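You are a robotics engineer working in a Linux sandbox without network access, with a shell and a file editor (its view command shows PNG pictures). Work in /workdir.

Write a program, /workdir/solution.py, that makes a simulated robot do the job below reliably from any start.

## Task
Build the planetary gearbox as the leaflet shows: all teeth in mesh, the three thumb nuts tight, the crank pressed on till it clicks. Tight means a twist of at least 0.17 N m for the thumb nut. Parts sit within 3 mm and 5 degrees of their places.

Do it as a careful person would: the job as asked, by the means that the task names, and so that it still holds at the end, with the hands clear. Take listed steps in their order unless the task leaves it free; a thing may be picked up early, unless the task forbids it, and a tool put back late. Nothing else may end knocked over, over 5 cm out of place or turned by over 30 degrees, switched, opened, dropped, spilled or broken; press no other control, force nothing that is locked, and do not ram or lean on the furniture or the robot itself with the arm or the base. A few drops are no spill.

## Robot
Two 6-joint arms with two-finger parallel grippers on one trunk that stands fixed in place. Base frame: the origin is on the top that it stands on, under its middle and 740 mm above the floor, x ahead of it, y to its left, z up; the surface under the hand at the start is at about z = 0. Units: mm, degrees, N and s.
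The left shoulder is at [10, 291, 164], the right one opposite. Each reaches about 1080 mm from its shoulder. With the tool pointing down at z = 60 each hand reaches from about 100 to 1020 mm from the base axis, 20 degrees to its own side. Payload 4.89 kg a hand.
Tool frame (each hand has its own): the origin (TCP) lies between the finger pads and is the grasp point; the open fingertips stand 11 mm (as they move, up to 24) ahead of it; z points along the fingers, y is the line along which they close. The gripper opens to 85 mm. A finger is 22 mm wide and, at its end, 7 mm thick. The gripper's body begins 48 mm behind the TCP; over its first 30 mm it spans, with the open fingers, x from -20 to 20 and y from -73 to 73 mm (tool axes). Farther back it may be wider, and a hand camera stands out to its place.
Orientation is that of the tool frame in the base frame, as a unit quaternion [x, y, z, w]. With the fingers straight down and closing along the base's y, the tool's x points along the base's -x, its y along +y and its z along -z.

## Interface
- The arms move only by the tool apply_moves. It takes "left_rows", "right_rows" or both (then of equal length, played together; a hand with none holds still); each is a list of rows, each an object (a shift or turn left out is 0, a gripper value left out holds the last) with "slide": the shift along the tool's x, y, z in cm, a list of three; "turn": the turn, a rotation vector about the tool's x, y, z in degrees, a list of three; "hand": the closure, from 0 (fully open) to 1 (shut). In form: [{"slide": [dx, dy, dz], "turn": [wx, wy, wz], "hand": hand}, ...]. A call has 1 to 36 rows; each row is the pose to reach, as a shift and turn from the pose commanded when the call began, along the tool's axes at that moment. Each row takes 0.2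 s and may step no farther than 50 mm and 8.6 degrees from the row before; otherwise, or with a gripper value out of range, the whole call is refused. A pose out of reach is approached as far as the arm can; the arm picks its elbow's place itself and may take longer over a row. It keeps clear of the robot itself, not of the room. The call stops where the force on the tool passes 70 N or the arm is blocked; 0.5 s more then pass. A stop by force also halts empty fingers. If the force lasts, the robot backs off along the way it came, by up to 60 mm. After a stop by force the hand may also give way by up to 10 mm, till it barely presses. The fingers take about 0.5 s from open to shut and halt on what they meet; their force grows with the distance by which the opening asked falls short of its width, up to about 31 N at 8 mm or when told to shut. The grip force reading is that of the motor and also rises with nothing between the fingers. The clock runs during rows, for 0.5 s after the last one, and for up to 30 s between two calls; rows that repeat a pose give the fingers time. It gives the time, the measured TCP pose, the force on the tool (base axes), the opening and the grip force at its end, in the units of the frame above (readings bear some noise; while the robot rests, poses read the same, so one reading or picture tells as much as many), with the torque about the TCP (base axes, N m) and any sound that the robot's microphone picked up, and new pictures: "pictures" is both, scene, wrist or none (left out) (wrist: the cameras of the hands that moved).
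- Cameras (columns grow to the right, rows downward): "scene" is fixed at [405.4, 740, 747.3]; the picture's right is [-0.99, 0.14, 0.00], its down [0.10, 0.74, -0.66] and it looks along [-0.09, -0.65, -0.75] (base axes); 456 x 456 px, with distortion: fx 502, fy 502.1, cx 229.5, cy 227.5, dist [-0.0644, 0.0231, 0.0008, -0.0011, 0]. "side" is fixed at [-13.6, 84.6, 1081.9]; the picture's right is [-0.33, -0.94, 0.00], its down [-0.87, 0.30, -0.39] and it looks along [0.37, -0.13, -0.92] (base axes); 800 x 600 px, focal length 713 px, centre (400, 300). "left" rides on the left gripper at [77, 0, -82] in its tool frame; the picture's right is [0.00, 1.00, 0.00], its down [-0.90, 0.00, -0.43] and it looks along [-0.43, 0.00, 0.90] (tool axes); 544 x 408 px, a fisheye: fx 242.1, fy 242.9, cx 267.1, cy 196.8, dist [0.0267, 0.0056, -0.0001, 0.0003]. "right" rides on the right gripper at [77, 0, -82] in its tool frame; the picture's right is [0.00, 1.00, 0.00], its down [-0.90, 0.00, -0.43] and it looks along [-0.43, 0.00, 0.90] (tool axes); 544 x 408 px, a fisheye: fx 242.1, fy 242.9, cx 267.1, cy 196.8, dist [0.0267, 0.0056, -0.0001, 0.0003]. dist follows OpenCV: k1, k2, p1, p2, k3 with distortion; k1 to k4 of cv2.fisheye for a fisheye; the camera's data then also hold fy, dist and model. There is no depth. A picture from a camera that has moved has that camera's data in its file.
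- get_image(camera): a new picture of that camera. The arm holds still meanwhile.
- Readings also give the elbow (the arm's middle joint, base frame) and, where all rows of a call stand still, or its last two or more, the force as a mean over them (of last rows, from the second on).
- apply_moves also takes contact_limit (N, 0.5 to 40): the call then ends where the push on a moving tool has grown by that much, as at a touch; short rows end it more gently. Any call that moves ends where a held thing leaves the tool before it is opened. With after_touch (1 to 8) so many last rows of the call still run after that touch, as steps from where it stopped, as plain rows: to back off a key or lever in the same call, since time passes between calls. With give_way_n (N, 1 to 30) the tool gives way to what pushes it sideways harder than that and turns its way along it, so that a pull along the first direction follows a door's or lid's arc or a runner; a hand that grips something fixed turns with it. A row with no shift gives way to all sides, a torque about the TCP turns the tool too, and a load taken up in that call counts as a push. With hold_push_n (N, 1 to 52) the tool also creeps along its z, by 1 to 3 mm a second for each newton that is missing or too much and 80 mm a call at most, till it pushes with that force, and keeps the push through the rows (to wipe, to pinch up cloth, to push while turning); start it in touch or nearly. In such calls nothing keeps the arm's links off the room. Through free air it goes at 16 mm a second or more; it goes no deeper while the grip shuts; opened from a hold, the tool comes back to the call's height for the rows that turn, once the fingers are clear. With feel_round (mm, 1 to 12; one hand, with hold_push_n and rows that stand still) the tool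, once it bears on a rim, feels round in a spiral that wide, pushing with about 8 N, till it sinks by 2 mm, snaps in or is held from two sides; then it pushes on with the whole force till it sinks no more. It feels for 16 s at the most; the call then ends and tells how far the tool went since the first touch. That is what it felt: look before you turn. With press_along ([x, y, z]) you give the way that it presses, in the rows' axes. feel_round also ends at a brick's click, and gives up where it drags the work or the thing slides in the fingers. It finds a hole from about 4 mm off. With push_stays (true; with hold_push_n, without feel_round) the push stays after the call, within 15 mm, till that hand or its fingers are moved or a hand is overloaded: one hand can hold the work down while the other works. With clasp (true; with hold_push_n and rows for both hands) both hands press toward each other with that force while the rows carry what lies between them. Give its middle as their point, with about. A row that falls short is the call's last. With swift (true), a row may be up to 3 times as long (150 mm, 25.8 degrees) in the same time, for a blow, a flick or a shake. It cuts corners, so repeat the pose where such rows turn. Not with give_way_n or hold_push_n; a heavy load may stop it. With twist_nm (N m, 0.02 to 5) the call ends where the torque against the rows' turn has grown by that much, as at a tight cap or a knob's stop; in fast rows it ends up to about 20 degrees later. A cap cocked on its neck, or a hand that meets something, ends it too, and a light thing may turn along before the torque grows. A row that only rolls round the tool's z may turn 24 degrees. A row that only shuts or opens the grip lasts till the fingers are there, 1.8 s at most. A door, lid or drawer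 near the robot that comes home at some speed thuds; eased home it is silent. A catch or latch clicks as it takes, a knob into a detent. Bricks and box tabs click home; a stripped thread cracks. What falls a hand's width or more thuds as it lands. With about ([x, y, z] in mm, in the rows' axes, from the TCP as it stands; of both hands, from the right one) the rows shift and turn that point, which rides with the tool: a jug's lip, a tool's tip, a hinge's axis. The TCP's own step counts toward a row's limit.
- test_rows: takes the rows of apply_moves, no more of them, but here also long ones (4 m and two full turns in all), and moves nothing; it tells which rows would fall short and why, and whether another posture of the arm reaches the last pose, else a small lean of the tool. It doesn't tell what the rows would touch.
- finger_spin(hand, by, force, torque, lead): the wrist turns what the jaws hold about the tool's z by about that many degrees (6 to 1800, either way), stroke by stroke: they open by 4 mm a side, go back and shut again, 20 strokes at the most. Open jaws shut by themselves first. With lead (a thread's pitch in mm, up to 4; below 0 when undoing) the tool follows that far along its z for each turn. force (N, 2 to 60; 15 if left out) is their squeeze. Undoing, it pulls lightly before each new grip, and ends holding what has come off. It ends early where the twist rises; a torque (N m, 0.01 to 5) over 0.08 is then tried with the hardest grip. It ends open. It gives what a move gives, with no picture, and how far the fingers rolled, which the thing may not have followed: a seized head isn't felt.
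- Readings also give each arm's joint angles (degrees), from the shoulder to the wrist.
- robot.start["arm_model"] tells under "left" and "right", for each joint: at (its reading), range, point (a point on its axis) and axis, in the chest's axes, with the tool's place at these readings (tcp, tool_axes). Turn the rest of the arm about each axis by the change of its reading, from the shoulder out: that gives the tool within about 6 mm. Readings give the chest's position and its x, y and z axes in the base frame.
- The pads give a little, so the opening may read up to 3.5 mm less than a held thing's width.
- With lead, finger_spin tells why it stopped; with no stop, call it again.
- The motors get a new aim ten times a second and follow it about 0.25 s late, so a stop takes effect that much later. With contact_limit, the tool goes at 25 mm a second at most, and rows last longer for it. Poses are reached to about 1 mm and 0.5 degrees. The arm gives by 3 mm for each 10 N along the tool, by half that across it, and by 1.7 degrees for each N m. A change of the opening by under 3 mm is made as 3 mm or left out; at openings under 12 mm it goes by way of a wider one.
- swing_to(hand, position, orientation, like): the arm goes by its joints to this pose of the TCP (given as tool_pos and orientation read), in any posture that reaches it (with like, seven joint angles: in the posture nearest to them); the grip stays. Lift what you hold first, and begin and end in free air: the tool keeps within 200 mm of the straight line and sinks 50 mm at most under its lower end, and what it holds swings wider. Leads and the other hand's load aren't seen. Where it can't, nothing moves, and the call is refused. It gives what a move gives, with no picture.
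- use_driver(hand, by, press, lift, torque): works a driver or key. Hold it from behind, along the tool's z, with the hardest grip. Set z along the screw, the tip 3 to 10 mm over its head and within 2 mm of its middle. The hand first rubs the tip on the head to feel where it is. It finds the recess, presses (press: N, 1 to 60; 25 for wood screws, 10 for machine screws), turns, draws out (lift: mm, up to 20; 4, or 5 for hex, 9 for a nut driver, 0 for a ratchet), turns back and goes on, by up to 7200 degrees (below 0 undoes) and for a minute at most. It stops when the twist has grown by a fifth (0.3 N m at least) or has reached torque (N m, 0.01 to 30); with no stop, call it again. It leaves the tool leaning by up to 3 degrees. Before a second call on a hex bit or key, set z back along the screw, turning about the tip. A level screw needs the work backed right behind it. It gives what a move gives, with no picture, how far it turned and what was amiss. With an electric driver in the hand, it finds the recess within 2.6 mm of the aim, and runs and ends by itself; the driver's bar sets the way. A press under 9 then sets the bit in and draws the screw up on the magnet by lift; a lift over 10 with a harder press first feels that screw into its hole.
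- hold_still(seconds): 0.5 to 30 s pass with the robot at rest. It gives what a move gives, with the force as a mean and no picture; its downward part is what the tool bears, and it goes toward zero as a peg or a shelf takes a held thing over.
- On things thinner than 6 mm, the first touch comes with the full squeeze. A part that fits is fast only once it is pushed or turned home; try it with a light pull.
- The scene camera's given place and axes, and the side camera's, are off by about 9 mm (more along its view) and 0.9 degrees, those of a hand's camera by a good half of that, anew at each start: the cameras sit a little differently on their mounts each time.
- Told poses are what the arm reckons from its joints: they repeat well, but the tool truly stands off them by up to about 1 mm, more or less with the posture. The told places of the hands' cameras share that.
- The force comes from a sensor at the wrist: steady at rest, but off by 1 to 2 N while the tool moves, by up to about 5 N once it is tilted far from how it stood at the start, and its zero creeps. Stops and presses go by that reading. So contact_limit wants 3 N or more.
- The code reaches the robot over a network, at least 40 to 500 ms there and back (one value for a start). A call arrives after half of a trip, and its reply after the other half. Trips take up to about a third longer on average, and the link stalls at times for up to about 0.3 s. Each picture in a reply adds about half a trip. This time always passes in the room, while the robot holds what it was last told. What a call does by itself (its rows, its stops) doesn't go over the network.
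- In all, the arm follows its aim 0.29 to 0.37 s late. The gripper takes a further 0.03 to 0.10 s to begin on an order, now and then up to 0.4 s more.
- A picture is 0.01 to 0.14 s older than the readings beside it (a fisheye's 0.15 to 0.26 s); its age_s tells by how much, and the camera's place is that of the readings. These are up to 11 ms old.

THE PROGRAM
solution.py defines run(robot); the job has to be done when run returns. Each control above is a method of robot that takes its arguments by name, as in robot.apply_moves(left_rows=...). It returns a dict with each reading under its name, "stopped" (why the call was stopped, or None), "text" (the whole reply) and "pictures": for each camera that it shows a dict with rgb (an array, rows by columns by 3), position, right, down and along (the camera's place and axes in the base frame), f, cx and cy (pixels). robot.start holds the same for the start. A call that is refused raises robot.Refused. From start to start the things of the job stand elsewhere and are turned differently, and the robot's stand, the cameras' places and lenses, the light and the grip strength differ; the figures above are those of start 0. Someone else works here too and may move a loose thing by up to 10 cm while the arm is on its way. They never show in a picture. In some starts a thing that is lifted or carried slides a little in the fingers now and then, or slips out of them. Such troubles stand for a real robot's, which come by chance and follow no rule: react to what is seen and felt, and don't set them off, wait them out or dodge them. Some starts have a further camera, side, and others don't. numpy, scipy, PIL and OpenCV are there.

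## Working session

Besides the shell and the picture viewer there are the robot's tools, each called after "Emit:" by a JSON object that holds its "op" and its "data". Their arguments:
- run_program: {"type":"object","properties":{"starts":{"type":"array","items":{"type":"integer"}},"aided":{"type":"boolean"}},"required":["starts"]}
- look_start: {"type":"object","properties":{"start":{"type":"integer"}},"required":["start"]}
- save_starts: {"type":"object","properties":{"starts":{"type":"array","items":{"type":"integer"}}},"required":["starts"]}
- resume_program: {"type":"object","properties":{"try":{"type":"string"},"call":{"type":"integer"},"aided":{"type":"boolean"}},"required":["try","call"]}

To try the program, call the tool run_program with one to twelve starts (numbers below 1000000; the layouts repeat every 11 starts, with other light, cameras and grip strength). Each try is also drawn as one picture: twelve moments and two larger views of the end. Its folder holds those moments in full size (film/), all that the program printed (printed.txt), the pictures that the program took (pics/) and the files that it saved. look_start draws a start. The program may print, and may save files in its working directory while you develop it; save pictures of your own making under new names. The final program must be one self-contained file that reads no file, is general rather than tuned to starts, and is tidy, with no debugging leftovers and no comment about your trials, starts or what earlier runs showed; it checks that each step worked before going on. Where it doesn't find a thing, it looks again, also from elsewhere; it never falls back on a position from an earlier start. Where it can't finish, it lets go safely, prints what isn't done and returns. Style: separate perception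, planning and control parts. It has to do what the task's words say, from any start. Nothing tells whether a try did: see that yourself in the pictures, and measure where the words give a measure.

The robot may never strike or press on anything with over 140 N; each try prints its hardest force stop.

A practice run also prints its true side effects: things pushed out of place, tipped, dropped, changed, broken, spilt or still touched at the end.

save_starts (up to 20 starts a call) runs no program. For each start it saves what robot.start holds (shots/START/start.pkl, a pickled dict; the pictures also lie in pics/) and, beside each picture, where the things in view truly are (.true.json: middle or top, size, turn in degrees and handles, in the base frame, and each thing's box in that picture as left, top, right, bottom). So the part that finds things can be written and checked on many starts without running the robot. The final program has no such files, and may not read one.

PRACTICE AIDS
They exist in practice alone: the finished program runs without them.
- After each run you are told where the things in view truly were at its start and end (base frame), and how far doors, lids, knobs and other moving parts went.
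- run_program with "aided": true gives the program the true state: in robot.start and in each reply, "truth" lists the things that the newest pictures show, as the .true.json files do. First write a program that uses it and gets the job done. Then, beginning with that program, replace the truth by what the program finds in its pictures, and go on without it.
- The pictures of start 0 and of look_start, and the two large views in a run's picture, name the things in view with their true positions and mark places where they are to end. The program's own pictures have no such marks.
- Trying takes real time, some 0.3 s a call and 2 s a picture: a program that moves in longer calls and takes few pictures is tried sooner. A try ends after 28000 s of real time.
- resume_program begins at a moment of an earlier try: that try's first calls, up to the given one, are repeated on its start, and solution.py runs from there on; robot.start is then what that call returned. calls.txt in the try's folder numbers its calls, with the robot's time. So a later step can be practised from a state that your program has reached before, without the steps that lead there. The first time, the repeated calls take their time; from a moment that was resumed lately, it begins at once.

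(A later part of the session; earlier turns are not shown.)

```bash
cd /workdir && cat dev/src/d_*.py
```

```text
# ======================================================================================================
# Planning
# ======================================================================================================

class Chain:
    """Kinematics of one arm with its elbow up. The left arm is the mirror image of the right one."""

    def __init__(self, model, chest):
        points, axes = np.array(model['point']) + chest, np.array(model['axis'])
        self.side = float(np.sign(points[0, 1]))
        self.mirror = np.diag([1.0, -self.side, 1.0, 1.0])
        self.foot = points[0]
        self.upper, self.fore = (np.linalg.norm(np.cross(points[b] - points[a], axes[1])) for a, b in ((1, 3), (3, 4)))
        self.offset = abs((points[5] - points[0]) @ axes[1])
        self.wrist = abs((points[6] - points[5]) @ axes[5])
        self.hand = abs((np.array(model['tcp']) + chest - points[5]) @ axes[6])
        self.limits = np.delete(np.array(model['range'], float), 2, 0) + (1.5, -1.5)
        self.limits[4] = 25.0, 155.0        # away from the wrist's singular postures

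    def _frames(self, joints):
        steps = [pose(transform(self.mirror, self.foot), (0, 0, joints[0])),
                 pose((0, self.offset, 0), (0, joints[1], 0)),
                 pose((0, 0, self.upper), (0, joints[2], 0)),
                 pose((0, 0, self.fore), (0, -joints[3], 0)),
                 pose((self.wrist, 0, 0), (90.0 - joints[4], 0, 0)),
                 pose((0, 0, -self.hand), (0, 180, 0)) @ pose(turn=(0, 0, joints[5]))]
        return [self.mirror @ frame @ self.mirror for frame in itertools.accumulate(steps, np.matmul)]

    def tool(self, joints):
        return self._frames(joints)[-1]

    def joints(self, tool):
        """Joint angles that give this tool pose, or None."""
        tool = self.mirror @ tool @ self.mirror
        along = tool[:3, 2]
        wrist = tool[:3, 3] - self.hand * along - transform(self.mirror, self.foot)
        radius = np.hypot(wrist[0], wrist[1])
        if radius < self.offset + 10.0:
            return None
        swing = bearing(wrist) - np.degrees(np.arcsin(self.offset / radius))
        ahead, across = heading(swing), heading(swing + 90.0)
        link = unit(np.cross(along, across))
        out, up = (wrist - self.wrist * link) @ ahead, (wrist - self.wrist * link)[2]
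        cosine = (out ** 2 + up ** 2 - self.upper ** 2 - self.fore ** 2) / (2 * self.upper * self.fore)
        if abs(cosine) > 0.97:
            return None
        elbow = np.arccos(cosine)
        shoulder = np.arctan2(out, up) - np.arctan2(self.fore * np.sin(elbow), self.upper + self.fore * cosine)
        joints = np.degrees([0.0, shoulder, elbow, shoulder + elbow + np.arctan2(link[2], link @ ahead),
                             np.arccos(along @ across), np.arctan2(link @ tool[:3, 1], -link @ tool[:3, 0])])
        joints[0], joints[3] = wrap(swing), wrap(joints[3] - 100.0) + 100.0
        return joints if np.all((self.limits[:, 0] < joints) & (joints < self.limits[:, 1])) else None

    def balls(self, joints):
        """The links as balls: those from the pedestal to the elbow, and those from there to the wrist."""
        turret, upper, fore, first, second, _ = self._frames(joints)
        inward = -self.side
        near = [beads(turret, (0, 0, 30 - self.foot[2]), (0, 0, 40 - self.foot[2]), 76),
                beads(turret, (0, 0, -70), (0, 0, 15), 60), beads(turret, (0, 0, 0), (0, inward * 155, 0), 60),
                beads(upper, (0, 0, 0), (0, 0, self.upper), 50), beads(fore, (0, -inward * 130, 0), (0, 15 * inward, 0), 57)]
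        far = [beads(fore, (0, -inward * 127, 200), (0, -inward * 127, self.fore), 39),
               beads(first, (0, -inward * 145, 0), (0, 0, 0), 40), beads(first, (-10, 0, 0), (self.wrist, 0, 0), 40),
               beads(second, (0, 0, 20), (0, 0, -100), 40)]
        return np.vstack(near), np.vstack(far)


# ---- Keeping clear -----------------------------------------------------------------------------------

CAMERA_AND_PLUG = np.array([((38.0, -17.0, -126.0), (100.0, 17.0, -75.0)), ((-56.0, -25.0, -122.0), (-38.0, 25.0, -77.0))])
CAMERA_PLACE = np.array([77.0, 0.0, -82.0])
TRUNK = beads(np.eye(4), (0, 0, 0), (0, 0, 350), 38)
HOVER = 45.0                # height over a grip from which the hand goes straight down
TRAVEL_HEIGHTS = (112.0, 140.0, 180.0, 250.0, 330.0)        # over any loose part, wherever it may have got to
CORNERS = np.array(list(itertools.product((0, 1), repeat=3)))


def hand_boxes(opening):
    return np.concatenate([gripper_boxes(opening), CAMERA_AND_PLUG])


def lowest(boxes, frame):
    return transform(frame, boxes[:, CORNERS, np.arange(3)])[..., 2].min()


def box_gap(boxes, frame, balls, ample=15.0):
    """Least distance between boxes given in a frame and balls, or `ample` where it is greater."""
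    points, reach = frame[:3, :3].T @ (balls[:, :3] - frame[:3, 3]).T, balls[:, 3] + ample
    low, high = boxes[:, 0, :, None], boxes[:, 1, :, None]
    near = ((points > low.min(0) - reach) & (points < high.max(0) + reach)).all(0)
    points = np.ascontiguousarray(points[:, near])
    outside = np.maximum(low - points, points - high)
    distance = np.sqrt((np.maximum(outside, 0.0) ** 2).sum(1)) + np.minimum(outside.max(1), 0.0)
    return (distance - balls[near, 3]).min(initial=ample)


def ball_gap(these, those):
    return (cdist(these[:, :3], those[:, :3]) - these[:, 3, None] - those[:, 3]).min(initial=np.inf)


def line(start, end, step=40.0, turn_step=8.0):
    """Poses from after `start` to `end` on a straight line."""
    shift, turn = end[:3, 3] - start[:3, 3], turn_of(end @ inverse(start))
    count = int(np.ceil(max(np.linalg.norm(shift) / step, np.linalg.norm(turn) / turn_step, 0.5)))
    return [shifted(turned_about(start, start[:3, 3], share * turn), share * shift)
            for share in np.arange(1, count + 1) / count]


def nearest_on_path(path, tool):
    poses = path[:1] + [step for a, b in zip(path, path[1:]) for step in line(a, b, 0.1, 0.1)]
    return min(poses, key=lambda step: np.linalg.norm((step - tool)[:3, 3]) + np.linalg.norm(turn_of(step @ inverse(tool))))


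def sweep(chain, start, end):
    """Poses from after `start` to `end`, with all joints moving evenly; None if either is out of reach."""
    first, last = chain.joints(start), chain.joints(end)
    if first is None or last is None:
        return None
    poses = [chain.tool(joints) for joints in np.linspace(first, last, 13)]
    longest = max(len(line(a, b, 3.0, 0.6)) for a, b in zip(poses, poses[1:]))
    return [chain.tool(joints) for joints in np.linspace(first, last, longest + 1)[1:]]


class Room:
    """What one arm has to keep clear of: the table, the things on it, the other arm and its own links."""

    def __init__(self, chain, things, leaflet, other_arm):
        self.chain, self.leaflet = chain, leaflet
        self.robot = np.vstack([TRUNK, other_arm])
        self.other_arm = other_arm
        self.things = np.vstack([leaflet] + [balls_at(thing.points, 1.0) for thing in things])

    def gap(self, tool, opening, load=None):
        """How far the hand and its load (a thing in the tool's frame) stay from the table and the things.
        Minus infinity where the arm cannot take the pose."""
        joints = self.chain.joints(tool)
        if joints is None:
            return -np.inf
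        (near, far), boxes = self.chain.balls(joints), hand_boxes(opening)
        robot = np.vstack([near, self.robot])
        if (ball_gap(far, near) < 45.0 or ball_gap(near, self.other_arm) < 30.0 or (far[:, 2] - far[:, 3]).min() < 20.0
                or ball_gap(far, np.vstack([self.robot, self.leaflet])) < 25.0 or box_gap(boxes, tool, robot, 25.0) < 23.0):
            return -np.inf
        gap = min(lowest(boxes, tool), box_gap(boxes, tool, self.things))
        if load is not None:
            box, frame = np.array([(load.kind.solid.low, load.kind.solid.high)]), tool @ load.pose
            gap = min(gap, lowest(box, frame), box_gap(box, frame, self.things),
                      10.0 + (cdist(transform(tool, load.points[::8]), robot[:, :3]) - robot[:, 3]).min())
        return gap

    def allows(self, tool, opening, rise=HOVER):
        """Whether the hand can come straight down to this pose from `rise` above it."""
        return all(self.gap(shifted(tool, share * rise * UP), opening) > least
                   for share, least in ((0.0, 0.4), (1.0, 6.0), (0.5, 1.0), (0.2, 0.4)))

    def allows_spin(self, tool, opening):
        """Whether the wrist can make its strokes of half a turn, clockwise from this pose."""
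        poses = [tool @ pose(turn=(0, 0, turn)) for turn in np.arange(0.0, 181.0, 15.0)]
        return (all(self.gap(step, opening) > 0.4 for step in poses)
                and np.ptp([self.chain.joints(step)[5] for step in poses]) < 181.0)

    def routes(self, start, goal, opening, load=None):
        """Clear paths from start to goal, the lowest first: up, across by the joints, and down."""
        midway = tool_down(self.chain.foot * (1, 1, 0) + (350.0, -100.0 * self.chain.side, 0.0))
        heights = (0.0, 60.0, 90.0) * (flat_distance(start[:3, 3], goal[:3, 3]) < 90.0) + TRAVEL_HEIGHTS
        for via, height in itertools.product(([], [midway]), heights):
            stops = [at_height(stop, max(stop[2, 3], height)) for stop in (start, *via, goal)]
            sweeps = [sweep(self.chain, a, b) for a, b in zip(stops, stops[1:])]
            if all(poses is not None for poses in sweeps):
                across = sum(sweeps, [])
                up, down = (line(a, b) if abs(a[2, 3] - b[2, 3]) > 0.1 else []
                            for a, b in ((start, stops[0]), (stops[-1], goal)))
                least = min(12.0, max(0.0, min(self.gap(stop, opening, load) for stop in (stops[0], stops[-1])) - 1.0))
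                if (all(self.gap(tool, opening, load) > least for tool in across)
                        and all(self.gap(tool, opening, load) > 0.0 for tool in up + down)):
                    yield up + across + down

    def viewpoints(self, point, yaw, distance, opening, load=None, slant=5.0):
        """Tool poses from which the camera sees the point from about this distance, the fittest first.
        `slant` is how far toward the fingers the line of sight should lie from the tool's z."""
        options = itertools.product(np.arange(-180.0, 180.0, 30.0), (0.0, -20.0, -40.0, 20.0),
                                    (0.0, 12.0, 24.0, -15.0), (1.0, 1.25, 1.6))
        for turn, lean, more, farther in sorted(options, key=lambda option: np.abs(option) @ (0.01, 0.06, 0.04, 2.5)):
            angle = np.radians(slant + more)
            tool = tool_down((0, 0, 0), yaw + turn, lean)
            sight = farther * distance * tool[:3, :3] @ (-np.sin(angle), 0.0, np.cos(angle))
            tool = shifted(tool, point - sight - tool[:3, :3] @ CAMERA_PLACE)
            if slant + more < 31.0 and self.gap(tool, opening, load) > 10.0:
                screens = np.vstack([self.chain.balls(self.chain.joints(tool))[0], self.other_arm, self.leaflet])
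                if in_sight(point - sight, point - 0.2 * sight, screens + (0, 0, 0, 15.0)):
                    yield tool


# ---- Grips -------------------------------------------------------------------------------------------

@dataclass
class Handle:
    """A place to grip a part: an upright line midway between the pads, and the yaws that the tool may have there."""
    place: np.ndarray
    bottom: float
    top: float
    width: float
    yaws: tuple
    for_mounting: bool = False
    turn: tuple = (0, 0, 0)     # of the axes in which the handle is given, from the part's own

    @property
    def half_length(self):
        return (self.top - self.bottom) / 2

    def tool(self, yaw, lean=0.0):
        """The tool pose, in the part's frame, that has the handle's middle right between the fingertips."""
        middle = self.place + (self.bottom + self.half_length) * UP
        return pose(turn=self.turn) @ tool_down(middle, yaw, lean) @ pose(-fingertip_reach(self.width) * UP)


def across_faces(height, radius):
    """The handle for a part that lies on its side, with a pad on either end."""
    return Handle(np.array([0.0, height / 2, 0.0]), -radius, radius, height, (0.0, 180.0), turn=(90, 0, 0))


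ALL_ROUND = tuple(np.arange(0.0, 360.0, 15.0))
CENTRE = np.zeros(3)
HANDLES = {
    RING: [Handle(57.25 * heading(stud + offset), 3.0, 20.0, 12.0, (stud + offset - 90.0, stud + offset + 90.0), True)
           for stud in STUD_ANGLES for offset in (35.0, 45.0, 55.0, 65.0, 75.0, 85.0)],
    CARRIER: [Handle(30.0 * heading(angle), 1.5, 8.0, 20.0, (angle,), True) for angle in PIN_ANGLES]
    + [Handle(30.0 * heading(angle), 1.5, 8.0, 20.0, (angle + 180.0,)) for angle in PIN_ANGLES]
    + [Handle(place, 10.0, 27.0, 10.0, ALL_ROUND) for place in PIN_PLACES],
    PLANET: [Handle(CENTRE, 13.5, 24.0, 20.0, ALL_ROUND, True), Handle(CENTRE, 0.5, 11.5, 40.5, ALL_ROUND),
             across_faces(24.0, 9.0)],
    SUN: [Handle(CENTRE, 25.0, 41.0, 18.0, ALL_ROUND, True), Handle(CENTRE, 13.5, 29.0, 18.0, ALL_ROUND),
          Handle(CENTRE, 0.5, 11.5, 40.5, ALL_ROUND)],
    SPACER: [Handle(CENTRE, 2.0, 15.0, 15.0, ALL_ROUND, True), across_faces(15.0, 7.0)],
    BRIDGE: [Handle(CENTRE, 6.5, 14.0, 31.0, ALL_ROUND, True)]
    + [Handle(reach * heading(angle), 0.5, 5.0, 17.5, (angle, angle + 180.0)) for angle in STUD_ANGLES for reach in (35.0, 52.0)],
    NUT: [Handle(CENTRE, 3.0, 13.0, 23.5, ALL_ROUND, True), across_faces(13.0, 7.0)],
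    CRANK: [Handle(CENTRE, 2.0, 12.0, 24.0, (0.0, 180.0), True), Handle(np.array([37.8, 0.0, 0.0]), 16.0, 36.0, 14.0, ALL_ROUND),
            Handle(np.array([0.0, 6.0, 0.0]), -9.0, 9.0, 12.0, (0.0, 180.0), turn=(90, 0, 0))],
}
PAD_PLACES = np.array(list(itertools.product(np.arange(-12.0, 12.1, 1.5), [0.0], np.arange(-4.0, 9.1, 1.0))))


@dataclass(eq=False)
class Grip:
    tool: np.ndarray        # in the part's frame
    width: float
    cost: float = 0.0
    play: float = 12.0      # how much wider than the part the fingers are opened

    @property
    def opening(self):
        return self.width + self.play


def mounting_grips(kind):
    return [Grip(handle.tool(yaw) @ pose(handle.half_length * UP), handle.width)
            for handle in HANDLES[kind] if handle.for_mounting for yaw in handle.yaws]


def placings(handle, tool, frames):
    """Shifts of the tool, each with its cost, that bring enough of the handle between the pads and keep the hand off
    the table with the part in any of the frames: the best one, and the best two that reach less far down."""
    along = (inverse(tool) @ pose(turn=handle.turn))[:3, 2] * np.linspace(-1, 1, 21)[:, None] * handle.half_length
    from_tip = along - PAD_PLACES[:, None]
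    covered = ((np.abs(from_tip[..., 0]) < 10.2) & (from_tip[..., 2] < -0.7)).mean(1) * 2 * handle.half_length
    heights = [lowest(hand_boxes(handle.width + 2.0), frame @ tool) + PAD_PLACES @ (frame @ tool)[2, :3] for frame in frames]
    costs = 8.0 / np.clip(covered, 0.1, 12.0) + np.abs(PAD_PLACES[:, 0]) / 12.0 + np.abs(PAD_PLACES[:, 2] - 4.0) / 40.0
    usable = (covered > 3.0) & (np.min(heights, 0) > 1.3)
    for _ in range(3):
        if usable.any():
            best = np.where(usable, costs, np.inf).argmin()
            yield PAD_PLACES[best], costs[best]
            usable &= heights[0] > heights[0][best] + 2.0


def moving_grips(part, way):
    """Grips that fit the part and clear the table both as it lies and as it would lie in the given way."""
    own, frames = balls_at(part.kind.solid.sparse, 0.0), (part.pose, way)
    for handle in HANDLES[part.kind]:
        level = [yaw for yaw in handle.yaws if all(abs((frame @ handle.tool(yaw))[2, 1]) < 0.2 for frame in frames)]
        for yaw, lean in itertools.product(level, np.arange(-180.0, 180.0, 5.0)):
            tool = handle.tool(yaw, lean)
            ups = [(frame @ tool)[2, :3] for frame in frames]
            if all(-0.72 < up[0] < 0.87 and up[2] < 0 for up in ups):
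                slant = sum((up[0] / 0.6) ** 2 + (up[0] / 0.7) ** 6 + (up[1] / 0.15) ** 2 for up in ups)
                for shift, cost in placings(handle, tool, frames):
                    if box_gap(hand_boxes(handle.width + 2.0), tool @ pose(shift), own) > 0.7:
                        yield Grip(tool @ pose(shift), handle.width, slant + cost)
                        yield Grip(tool @ pose(shift), handle.width, slant + cost + 2.0, play=5.0)


# ---- Where the parts go ------------------------------------------------------------------------------

SEAT_HEIGHTS = {RING: 10.0, CARRIER: 10.0, PLANET: 18.0, SUN: 18.0, SPACER: 30.0, BRIDGE: 45.0, NUT: 50.0, CRANK: 59.0}


def vacant(places, parts):
    return [place for place in places if all(flat_distance(place, part.pose[:3, 3]) > 10.0 for part in parts)]


def seats(kind, scene):
    """The poses, all alike, in which the next part of this kind may sit in the gearbox."""
    base, height = scene.base, SEAT_HEIGHTS[kind]
    centre = base[:2, 3]
    if kind in (RING, CARRIER, BRIDGE):
        return [upright(*centre, height, yaw_of(base) + turn) for turn in (0.0, 120.0, 240.0)]
    turns = np.arange(0.0, 360.0, TOOTH_PITCH)
    if kind in (SPACER, NUT):
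        places = vacant(transform(base, STUD_PLACES), scene.mounted(kind))
        return [upright(*place[:2], height, turn) for place in places for turn in turns]
    if kind is CRANK:
        sun = scene.mounted(SUN)[0].pose
        return [upright(*sun[:2, 3], height, yaw_of(sun) + turn) for turn in turns[::3]]
    # The ring has three times a planet's teeth and the sun as many, which sets their turns by the carrier's.
    ring, carrier = yaw_of(scene.mounted(RING)[0].pose), scene.mounted(CARRIER)[0].pose
    orbit = yaw_of(carrier) + PIN_ANGLES[0] - ring
    if kind is SUN:
        return [upright(*centre, height, ring + TOOTH_PITCH / 2 + 4.0 * orbit + turn) for turn in turns]
    places = vacant(transform(carrier, PIN_PLACES), scene.mounted(PLANET))
    return [upright(*place[:2], height, ring - 2.0 * orbit + turn) for place in places for turn in turns]


def nearest_seat(kind, scene, frame):
    return min(seats(kind, scene), key=lambda seat: flat_distance(seat[:3, 3], frame[:3, 3])
               + abs(wrap(yaw_of(seat) - yaw_of(frame))) / 10.0)


def free_places(part, scene):
    """Points on the table before the robot with room all round for the part and the hand, the best first."""
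    taken = np.vstack([thing.points[::6, :2] for thing in scene.things() if thing is not part] + [scene.leaflet[:, :2]])
    places = np.array(list(itertools.product(np.arange(160.0, 521.0, 20.0), np.arange(-440.0, 441.0, 20.0))))
    spare = cdist(places, taken).min(1) - part.kind.solid.radius
    cost = np.linalg.norm(places - part.centre[:2], axis=1) / 250.0 - np.minimum(spare, 70.0) / 25.0
    chosen = []
    for index in np.argsort(cost):
        if spare[index] > 22.0 and all(flat_distance(places[index], place) > 35.0 for place in chosen):
            chosen.append(places[index])
    return chosen


@dataclass
class Plan:
    hand: str
    grip: Grip
    goal: np.ndarray        # the part's pose when it is let go
    mounts: bool


def strain(chain, tool):
    """How near the arm is to the ends of its range; it does not reach far over to the other arm's side."""
    joints = chain.joints(tool)
    if joints is None or tool[1, 3] * chain.side < -230.0:
        return np.inf
    return (joints[5] / 150.0) ** 4 + ((joints[2] - 120.0) / 45.0) ** 4


def seatings(kind, goals, rooms):
    """For each hand and grip, the goals into which they can set a part of this kind."""
    verdicts, found = {}, {}
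    for (hand, room), grip, goal in itertools.product(rooms.items(), mounting_grips(kind), goals):
        tool = goal @ grip.tool
        posture = hand, *np.round(tool[:2, 3]), round(tool_yaw(tool)) % 360
        if posture not in verdicts:
            verdicts[posture] = (strain(room.chain, tool) < np.inf and room.allows(tool, grip.width + 7.0, 80.0)
                                 and (kind is not NUT or room.allows_spin(tool, grip.opening)))
        if verdicts[posture]:
            found.setdefault((hand, grip), []).append(goal)
    return found


def plan_mounting(start, choices, rooms, tools):
    """The best of the seatings by which an upright part can be taken from where it stands, or None."""
    options = []
    for (hand, grip), goals in choices.items():
        chain, pick = rooms[hand].chain, start @ grip.tool
        cost = strain(chain, pick) + flat_distance(pick[:3, 3], chain.foot) / 100.0
        cost += abs(wrap(tool_yaw(pick) - tool_yaw(tools[hand]))) / 90.0 + flat_distance(pick[:3, 3], tools[hand][:3, 3]) / 400.0
        if cost < np.inf:
            costs = [strain(chain, goal @ grip.tool) + abs(wrap(yaw_of(goal) - yaw_of(start))) / 180.0
                     + flat_distance(goal[:3, 3], start[:3, 3]) / 50.0 for goal in goals]
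            options.append((cost + min(costs), Plan(hand, grip, goals[int(np.argmin(costs))], True)))
    return next((plan for _, plan in sorted(options, key=lambda option: option[0])
                 if rooms[plan.hand].allows(start @ plan.grip.tool, plan.grip.opening)), None)


def moves(part, ways, places, rooms, tools):
    """Plans by which the part can be put down on the table in one of the ways; a few for each good grip."""
    options = []
    for way in ways:
        for grip, (hand, room) in itertools.product(moving_grips(part, way), rooms.items()):
            pick = part.pose @ grip.tool
            cost = grip.cost + strain(room.chain, pick) + flat_distance(pick[:3, 3], room.chain.foot) / 150.0
            options.append((cost + abs(wrap(tool_yaw(pick) - tool_yaw(tools[hand]))) / 180.0, hand, grip, way))
    feasible = (option[1:] for option in sorted(options, key=lambda option: option[0])[:1200]
                if option[0] < np.inf and rooms[option[1]].allows(part.pose @ option[2].tool, option[2].opening))
    for hand, grip, way in itertools.islice(feasible, 8):
        room, turn = rooms[hand], tool_yaw(part.pose @ grip.tool) - tool_yaw(way @ grip.tool)
        turned = [upright(0, 0, 0, turn + more) @ way for more in (0.0, -45.0, 45.0, -90.0, 90.0, -135.0, 135.0)]
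        centred = [shifted(goal, Thing(part.kind, goal).centre * (-1, -1, 0)) for goal in turned]
        goals = (shifted(goal, (*place, 0.0)) for place in places for goal in centred)
        goals = itertools.islice((goal for goal in goals if strain(room.chain, goal @ grip.tool) < 1.0), 400)
        for goal in itertools.islice((goal for goal in goals if room.allows(goal @ grip.tool, grip.width + 12.0)), 20):
            yield Plan(hand, grip, goal, False)


def righting_ways(part):
    """Upright, and tipped the way the part lies now but by so little that it comes to stand when it is let go."""
    axis = unit(np.cross(part.pose[2, :3], UP))
    tips = [tip for tip in (15.0, 28.0) if tip + 60.0 < tilt_of(part.pose) < 150.0]
    return [np.eye(4)] + [on_table(part.kind, pose(turn=tip * axis)) for tip in tips]


def can_turn_on(part, rooms):
    """Whether a hand can take the part as it lies and stand it up, or at least lay it on its side."""
    ways = righting_ways(part) + [way for way in fallen_poses(part.kind) if tilt_of(way) < tilt_of(part.pose) - 30.0]
    grips = itertools.islice((grip for way in ways for grip in moving_grips(part, way)), 0, 400, 4)
    return any(strain(room.chain, part.pose @ grip.tool) < 1.0 and room.allows(part.pose @ grip.tool, grip.width + 22.0)
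               for grip in grips for room in rooms.values())


def plan_step(part, scene, rooms, tools):
    """How to mount the part, or else how to put it down so that it can be mounted, or turned further, or got at."""
    kind = part.kind
    choices = seatings(kind, seats(kind, scene), rooms)
    plan = plan_mounting(part.pose, choices, rooms, tools) if part.standing else None
    if plan is not None or not choices:
        return plan
    places = free_places(part, scene)
    for way in righting_ways(part):
        for plan in itertools.islice(moves(part, [way], places, rooms, tools), 60):
            if plan_mounting(levelled(plan.goal, 0.0), choices, rooms, tools) is not None:
                return plan
    fallen = [equivalents(kind, way) for way in sorted(fallen_poses(kind), key=tilt_of) if tilt_of(way) < 170.0]
    for ways in fallen + [[on_table(kind, part.pose)]]:
        plans = list(itertools.islice(moves(part, ways, places, rooms, tools), 20))
        plan = next((plan for plan in plans if can_turn_on(Thing(kind, plan.goal), rooms)), None)
        if plan is not None:
            return plan
    return plans[0] if plans else None
```

```bash
cd /workdir && cat dev/src/e_*.py; cat dev/tail.py; cat dev/off/plan.py dev/off/ck.py dev/ed.py
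```

```text
# ======================================================================================================
# Control
# ======================================================================================================

THREAD_PITCH = 1.0
NUT_TORQUE = 0.23           # enough over what counts as tight, and under what would swing the loose base round


class Setback(Exception):
    """A step did not go as planned; it may be tried again."""


class Arm:
    """One arm with its gripper, camera and wrist sensor."""
    MOST_ROWS = 36

    def __init__(self, robot, hand):
        self.robot, self.hand = robot, hand
        self.chain = Chain(robot.start['arm_model'][hand], np.array(robot.start['chest position']))
        self._read(robot.start)
        self.aim = self.tool        # the pose last commanded, from which the rows of a call count
        self.mount = Mount(inverse(self.tool) @ camera_pose(self._picture()))

    def _read(self, reply):
        self.reply = reply
        self.tool = pose(reply[self.hand + '_tool_pos'])
        self.tool[:3, :3] = Rotation.from_quat(reply[self.hand + '_orientation']).as_matrix()
        self.opening = reply[self.hand + '_grip_width']
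        self.joints = np.delete(reply[self.hand + '_joint angles'], 2)

    def _call(self, control, **arguments):
        try:
            return control(**arguments)
        except self.robot.Refused as refusal:
            raise Setback(f'the {self.hand} arm refused an order ({refusal})') from refusal

    def _picture(self):
        return self._call(self.robot.get_image, camera=self.hand)['pictures'][self.hand]

    def _rows(self, poses, **extras):
        rows, turn = [], np.zeros(3)
        for target in poses:
            step = inverse(self.aim) @ target
            turn = continued(turn_of(step), turn)
            rows.append(dict(slide=(step[:3, 3] / 10).tolist(), turn=turn.tolist(), **extras))
        return {self.hand + '_rows': rows}

    def reaches(self, path):
        """Whether the robot finds the whole path within reach and clear of itself."""
        spaced = path[::-1][::len(path) // self.MOST_ROWS + 1][::-1]
        return 'fall short' not in self._call(self.robot.test_rows, **self._rows(spaced))['text']

    def follow(self, path, closure=None, **options):
        """Moves through the poses. Returns whether the arm got to the end without being stopped."""
        extras = {} if closure is None else {'hand': float(np.clip(closure, 0.0, 1.0))}
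        for first in range(0, len(path), self.MOST_ROWS):
            poses = path[first:first + self.MOST_ROWS]
            self._read(self._call(self.robot.apply_moves, **self._rows(poses, **extras), **options))
            if self.reply['stopped'] or 'out of reach' in self.reply['text']:
                self._halt(poses)
                return False
            self.aim = poses[-1]
        return True

    def _halt(self, poses):
        """Notes the pose that stays commanded after a call has ended early."""
        if "row's line" in self.reply['text']:
            self.aim = nearest_on_path([self.aim, *poses], self.tool)
        else:
            self.aim = self.tool
        if 'left the tool' in self.reply['text']:
            raise Setback(f'a part slipped out of the {self.hand} hand')

    def travel(self, path, opening=None):
        """Moves through free air and comes to rest."""
        if not self.follow(path + path[-1:] * 2, None if opening is None else 1.0 - opening / 85.0):
            raise Setback(f'the {self.hand} arm was stopped on its way')
        # The arm lands round the commanded pose at random; what is left over time is an error in `aim`.
        shift, turn = (self.tool - self.aim)[:3, 3], turn_of(self.tool @ inverse(self.aim))
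        share = 1.0 if max(np.linalg.norm(shift), np.linalg.norm(turn)) > 1.2 else 0.3
        self.aim = shifted(turned_about(self.aim, self.aim[:3, 3], share * turn), share * shift)

    def rise_to(self, z):
        for _ in range(2):
            if self.aim[2, 3] < z - 2.0:
                self.travel(line(self.aim, at_height(self.aim, z), 12.0))

    def feel(self, goal, limit, step):
        """Moves straight toward the goal till the push grows by `limit`. Returns whether it got there."""
        return self.follow(line(self.aim, goal, step), contact_limit=limit)

    def push(self, force):
        """Pushes along the fingers with this force. Returns whether that made something click."""
        self.follow([self.aim] * 8, hold_push_n=force)
        self.aim = self.tool
        return any(sound in str(self.reply.get('heard')) for sound in ('snap', 'click'))

    def feel_round(self):
        """Pushes lightly while feeling for a hole. Returns whether the held part sank or is held by one."""
        self.follow([self.aim] * 8, hold_push_n=9.0, feel_round=2.5)
        self.aim = self.tool
        return 'sank' in (self.reply['stopped'] or '')

    def spin(self, by):
        """Turns a nut down its thread. Returns how far the fingers rolled and whether it has the twist asked for."""
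        self._read(self._call(self.robot.finger_spin, hand=self.hand, by=by, torque=NUT_TORQUE, lead=THREAD_PITCH))
        self.aim = self.tool
        return self.reply['fingers rolled'], 'torque asked for' in (self.reply['stopped'] or '')

    def set_opening(self, opening):
        self.follow([self.aim], 1.0 - opening / 85.0)

    def shut(self):
        self.follow([self.aim], 1.0)

    def holds(self, width):
        return -3.5 < self.opening - width < 2.5

    def look(self, screens):
        return View(self._picture(), self.mount, self.tool, self.opening, screens)


# ---------------- DEV ONLY ----------------
import pickle as _pk, time as _time, traceback as _tb, os as _os
np.set_printoptions(suppress=True, precision=2, linewidth=170)
def show(T): return f'{T[:3,3].round(2)} yaw {yaw_of(T):.2f} tilt {tilt_of(T):.2f}'
def _pack(r):
    r = dict(r)
    if r.get('pictures'):
        r['pictures'] = {k: {**p, 'rgb': cv2.imencode('.png', np.asarray(p['rgb']), [cv2.IMWRITE_PNG_COMPRESSION, 1])[1]} for k, p in r['pictures'].items()}
    return r
class _Recorder:
    def __init__(s, robot):
        s._r = robot; s.start = robot.start; s.Refused = robot.Refused; s.log = []; s.trace = open('trace.txt', 'w')
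    def __getattr__(s, name):
        if name.startswith('_'): raise AttributeError(name)
        def call(**kw):
            try:
                r = getattr(s._r, name)(**kw)
            except s.Refused as e:
                s.log.append((name, kw, {'refused': str(e)})); print(len(s.log), name, 'REFUSED', e, file=s.trace); raise
            s.log.append((name, kw, _pack(r)))
            h = kw.get('hand') or kw.get('camera') or ('left' if 'left_rows' in kw else 'right')
            opts = {k: (len(v) if k.endswith('_rows') else v) for k, v in kw.items()}
            line_ = f'{len(s.log)} {name} {opts}'
            if h + '_tool_pos' in r and name != 'test_rows':
                line_ += f" t={r['clock']} p={r[h+'_tool_pos']} F={r[h+'_contact_force']} M={r[h+'_wrist_torque']} w={r[h+'_grip_width']} g={r[h+'_gripper_force']}"
            notes = [l for l in r.get('text', '').split('\n') if l and l != r.get('stopped') and 'joints allow' not in l and not l.startswith(('left_', 'right_', 'clock', 'chest'))]
            print(line_, ('STOP ' + str(r['stopped'])) if r.get('stopped') else '', ' | '.join(notes)[:400] if name != 'get_image' else '', file=s.trace, flush=True)
            return r
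        return call
_REC = None
def note(*a):
    if _REC is not None and hasattr(_REC, 'trace'): print('   #', *a, file=_REC.trace, flush=True)
    else: print('   #', *a)
_main = run
class _TimeUp(BaseException): pass
def _watch(tid, done, limit=float(_os.environ.get('WATCH', 2100))):
    import ctypes
    t0 = _time.time(); n = -1; last = t0
    while not done.wait(2.0):
        now = _time.time()
        if len(_REC.log) != n: n = len(_REC.log); last = now
        if now - t0 > limit or now - last > 400:
            ctypes.pythonapi.PyThreadState_SetAsyncExc(ctypes.c_ulong(tid), ctypes.py_object(_TimeUp))
            if not done.wait(120): _os._exit(3)
def run(robot):
    global _REC
    import threading
    _REC = _Recorder(robot); t0 = _time.time(); done = threading.Event()
    threading.Thread(target=_watch, args=(threading.get_ident(), done), daemon=True).start()
    try:
        _main(_REC)
    except (Exception, _TimeUp):
        print(_tb.format_exc()); note(_tb.format_exc())
    finally:
        done.set()
        _pk.dump((_pack(robot.start), _REC.log), open('rec.pkl', 'wb'))
        print('calls', len(_REC.log), 'real', round(_time.time() - t0), 'cpu', round(_time.process_time()))
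def checkpoint(job):
    if job.scene is None: return ''
    n = len(getattr(_REC, 'log', [])) + _OFFSET; L = job.load
    d = dict(leaflet=job.scene.leaflet, base=job.scene.base, parts=[(p.kind.name, p.pose, p.mounted, p.fast) for p in job.scene.parts],
             arms={h: {k: v for k, v in vars(a).items() if k not in ('robot', 'reply', 'chain', 'mount')} for h, a in job.arms.items()},
             mounts={h: (a.mount.told, a.mount.offset, a.mount.correction) for h, a in job.arms.items()}, n=n,
             load=None if L is None else (L.arm.hand, L.kind.name, L.part.pose, (L.grip.tool, L.grip.width, L.grip.cost), L.pose, L.seen),
             extra={k: v for k, v in vars(job).items() if k not in ('arms', 'scene', 'load')}, start=_START or {**_REC.start, 'pictures': {}})
    if hasattr(_REC, 'trace'): _pk.dump(d, open(f'ck{n}.pkl', 'wb'))
    return f'checkpoint {n}'
_OFFSET = 0; _START = None
def restore(robot, path):
    global _OFFSET, _START
    d = _pk.load(open(path, 'rb')); _OFFSET = d['n']; _START = {**d['start'], 'pictures': {}}
    job = Job.__new__(Job); job.arms = {}; job.load = job.lost_at = None; job.calibrated = True; job.setbacks = Counter(); vars(job).update(d.get('extra', {}))
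    KK = {k.name: k for k in LOOSE_KINDS}
    for h in HANDS:
        a = job.arms[h] = Arm.__new__(Arm); vars(a).update(d['arms'][h]); a.robot = robot; a.mount = Mount(*d['mounts'][h])
        a.chain = Chain(d['start']['arm_model'][h], np.array(d['start']['chest position']))
    job.scene = Scene(np.eye(4)); job.scene.leaflet = d['leaflet']; job.scene.base = d['base']
    job.scene.parts = [Thing(KK[n], *r) for n, *r in d['parts']]
    if d.get('load'):
        h, n, p, g, lp, ls = d['load']; job.load = Load(job.arms[h], Thing(KK[n], p), Grip(*g), lp, ls)
    return job
import sys; sys.path.insert(0,'/workdir/dev')
from load import *
import load
from lay import truth
K={k.name:k for k in LOOSE_KINDS}
load.note=lambda *a:None
for k in map(int,sys.argv[1:]):
    s=pickle.load(open(f'/workdir/shots/{k}/start.pkl','rb'))
    job=Job.__new__(Job); job.load=job.lost_at=None; job.arms={}
    for h in HANDS:
        a=job.arms[h]=Arm.__new__(Arm); a.hand=h; a.chain=Chain(s['arm_model'][h],np.array(s['chest position'])); a.aim=job.parking(a); a.opening=85; a.joints=a.chain.joints(a.aim)
    lf,base,parts=pickle.load(open(f'/workdir/dev/off/scene{k}.pkl','rb'))
    sc=job.scene=Scene(np.eye(4)); sc.leaflet=lf; sc.base=base; sc.parts=[Thing(K[n],at_height(p,0) if tilt_of(p)<10 else p if n=='crank' else upright(*p[:2,3])) for n,p in parts]
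    out=[]
    for kind in STEPS:
        part=min(sc.loose(kind), key=lambda part: flat_distance(part.centre, sc.base[:3, 3]))
        for _ in range(4):
            t0=time.time()
            try: p=job.plan(part)
            except Setback as e: out.append(f'{kind.name} NOPLAN {part.centre.round()}'); p=Plan('left',None,seats(kind,sc)[0],True); part.pose=p.goal; part.mounted=True; break
            arm=job.arms[p.hand]; pick=part.pose@p.grip.tool; room=job.room(arm,None,True); dt=time.time()-t0
            vp=next(room.viewpoints(part.centre,tool_yaw(pick),165,p.grip.opening),None)
            hov=shifted(pick,HOVER*UP); flags=''
            if vp is None: flags+=' NOVIEW'
            else:
                if next(room.routes(arm.aim,vp,p.grip.opening),None) is None: flags+=' NOROUTE1'
                if next(room.routes(vp,hov,p.grip.opening),None) is None: flags+=' NOROUTE2'
            L=Thing(kind,inverse(p.grip.tool)); room=job.room(arm,part,True)
            if next(room.routes(hov,shifted(p.goal@p.grip.tool,(82-p.goal[2,3] if p.mounts else 45)*UP),p.grip.width,L),None) is None: flags+=' NOROUTE3'
            out.append(f"{kind.name[:4]}:{p.hand[0]}"+('' if p.mounts else f"(move {180-tilt_of(pick):.0f}>{180-tilt_of(p.goal@p.grip.tool):.0f} {flat_distance(part.centre,p.goal[:3,3]):.0f}mm {dt:.1f}s)")+flags)
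            part.pose=p.goal
            if p.mounts: part.mounted=True; break
    print(k,' '.join(out),flush=True)
import sys; sys.path.insert(0,'/workdir/dev')
from load import *
import load
def job_of(path):
    d=pickle.load(open(path,'rb')); job=Job.__new__(Job); job.arms={}; job.load=job.lost_at=None; job.calibrated=True; job.setbacks=Counter(); vars(job).update(d.get('extra',{}))
    for h in HANDS:
        a=job.arms[h]=Arm.__new__(Arm); vars(a).update(d['arms'][h]); a.mount=Mount(*d['mounts'][h])
        a.chain=Chain(d['start']['arm_model'][h],np.array(d['start']['chest position']))
    job.scene=Scene(np.eye(4)); job.scene.leaflet=d['leaflet']; job.scene.base=d['base']
    job.scene.parts=[Thing(K[n],*r) for n,*r in d['parts']]
    if d.get('load'):
        h,n,p,g,lp,ls=d['load']; job.load=Load(job.arms[h],Thing(K[n],p),Grip(*g),lp,ls)
    return job
import re
def sub(path, old, new, count=1):
    s=open(path).read()
    assert s.count(old)>=1, (path, old[:60])
    assert count!=1 or s.count(old)==1, ('multi', path, old[:60])
    open(path,'w').write(s.replace(old,new))
def between(path, start, end, new):
    s=open(path).read()
    a=s.index(start); b=s.index(end,a) if end else len(s)
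    open(path,'w').write(s[:a]+new+s[b:])
A,B,C,D,E,F=['/workdir/dev/src/'+n+'.py' for n in ('a_geometry','b_models','c_perception','d_planning','e_control','f_job')]
```

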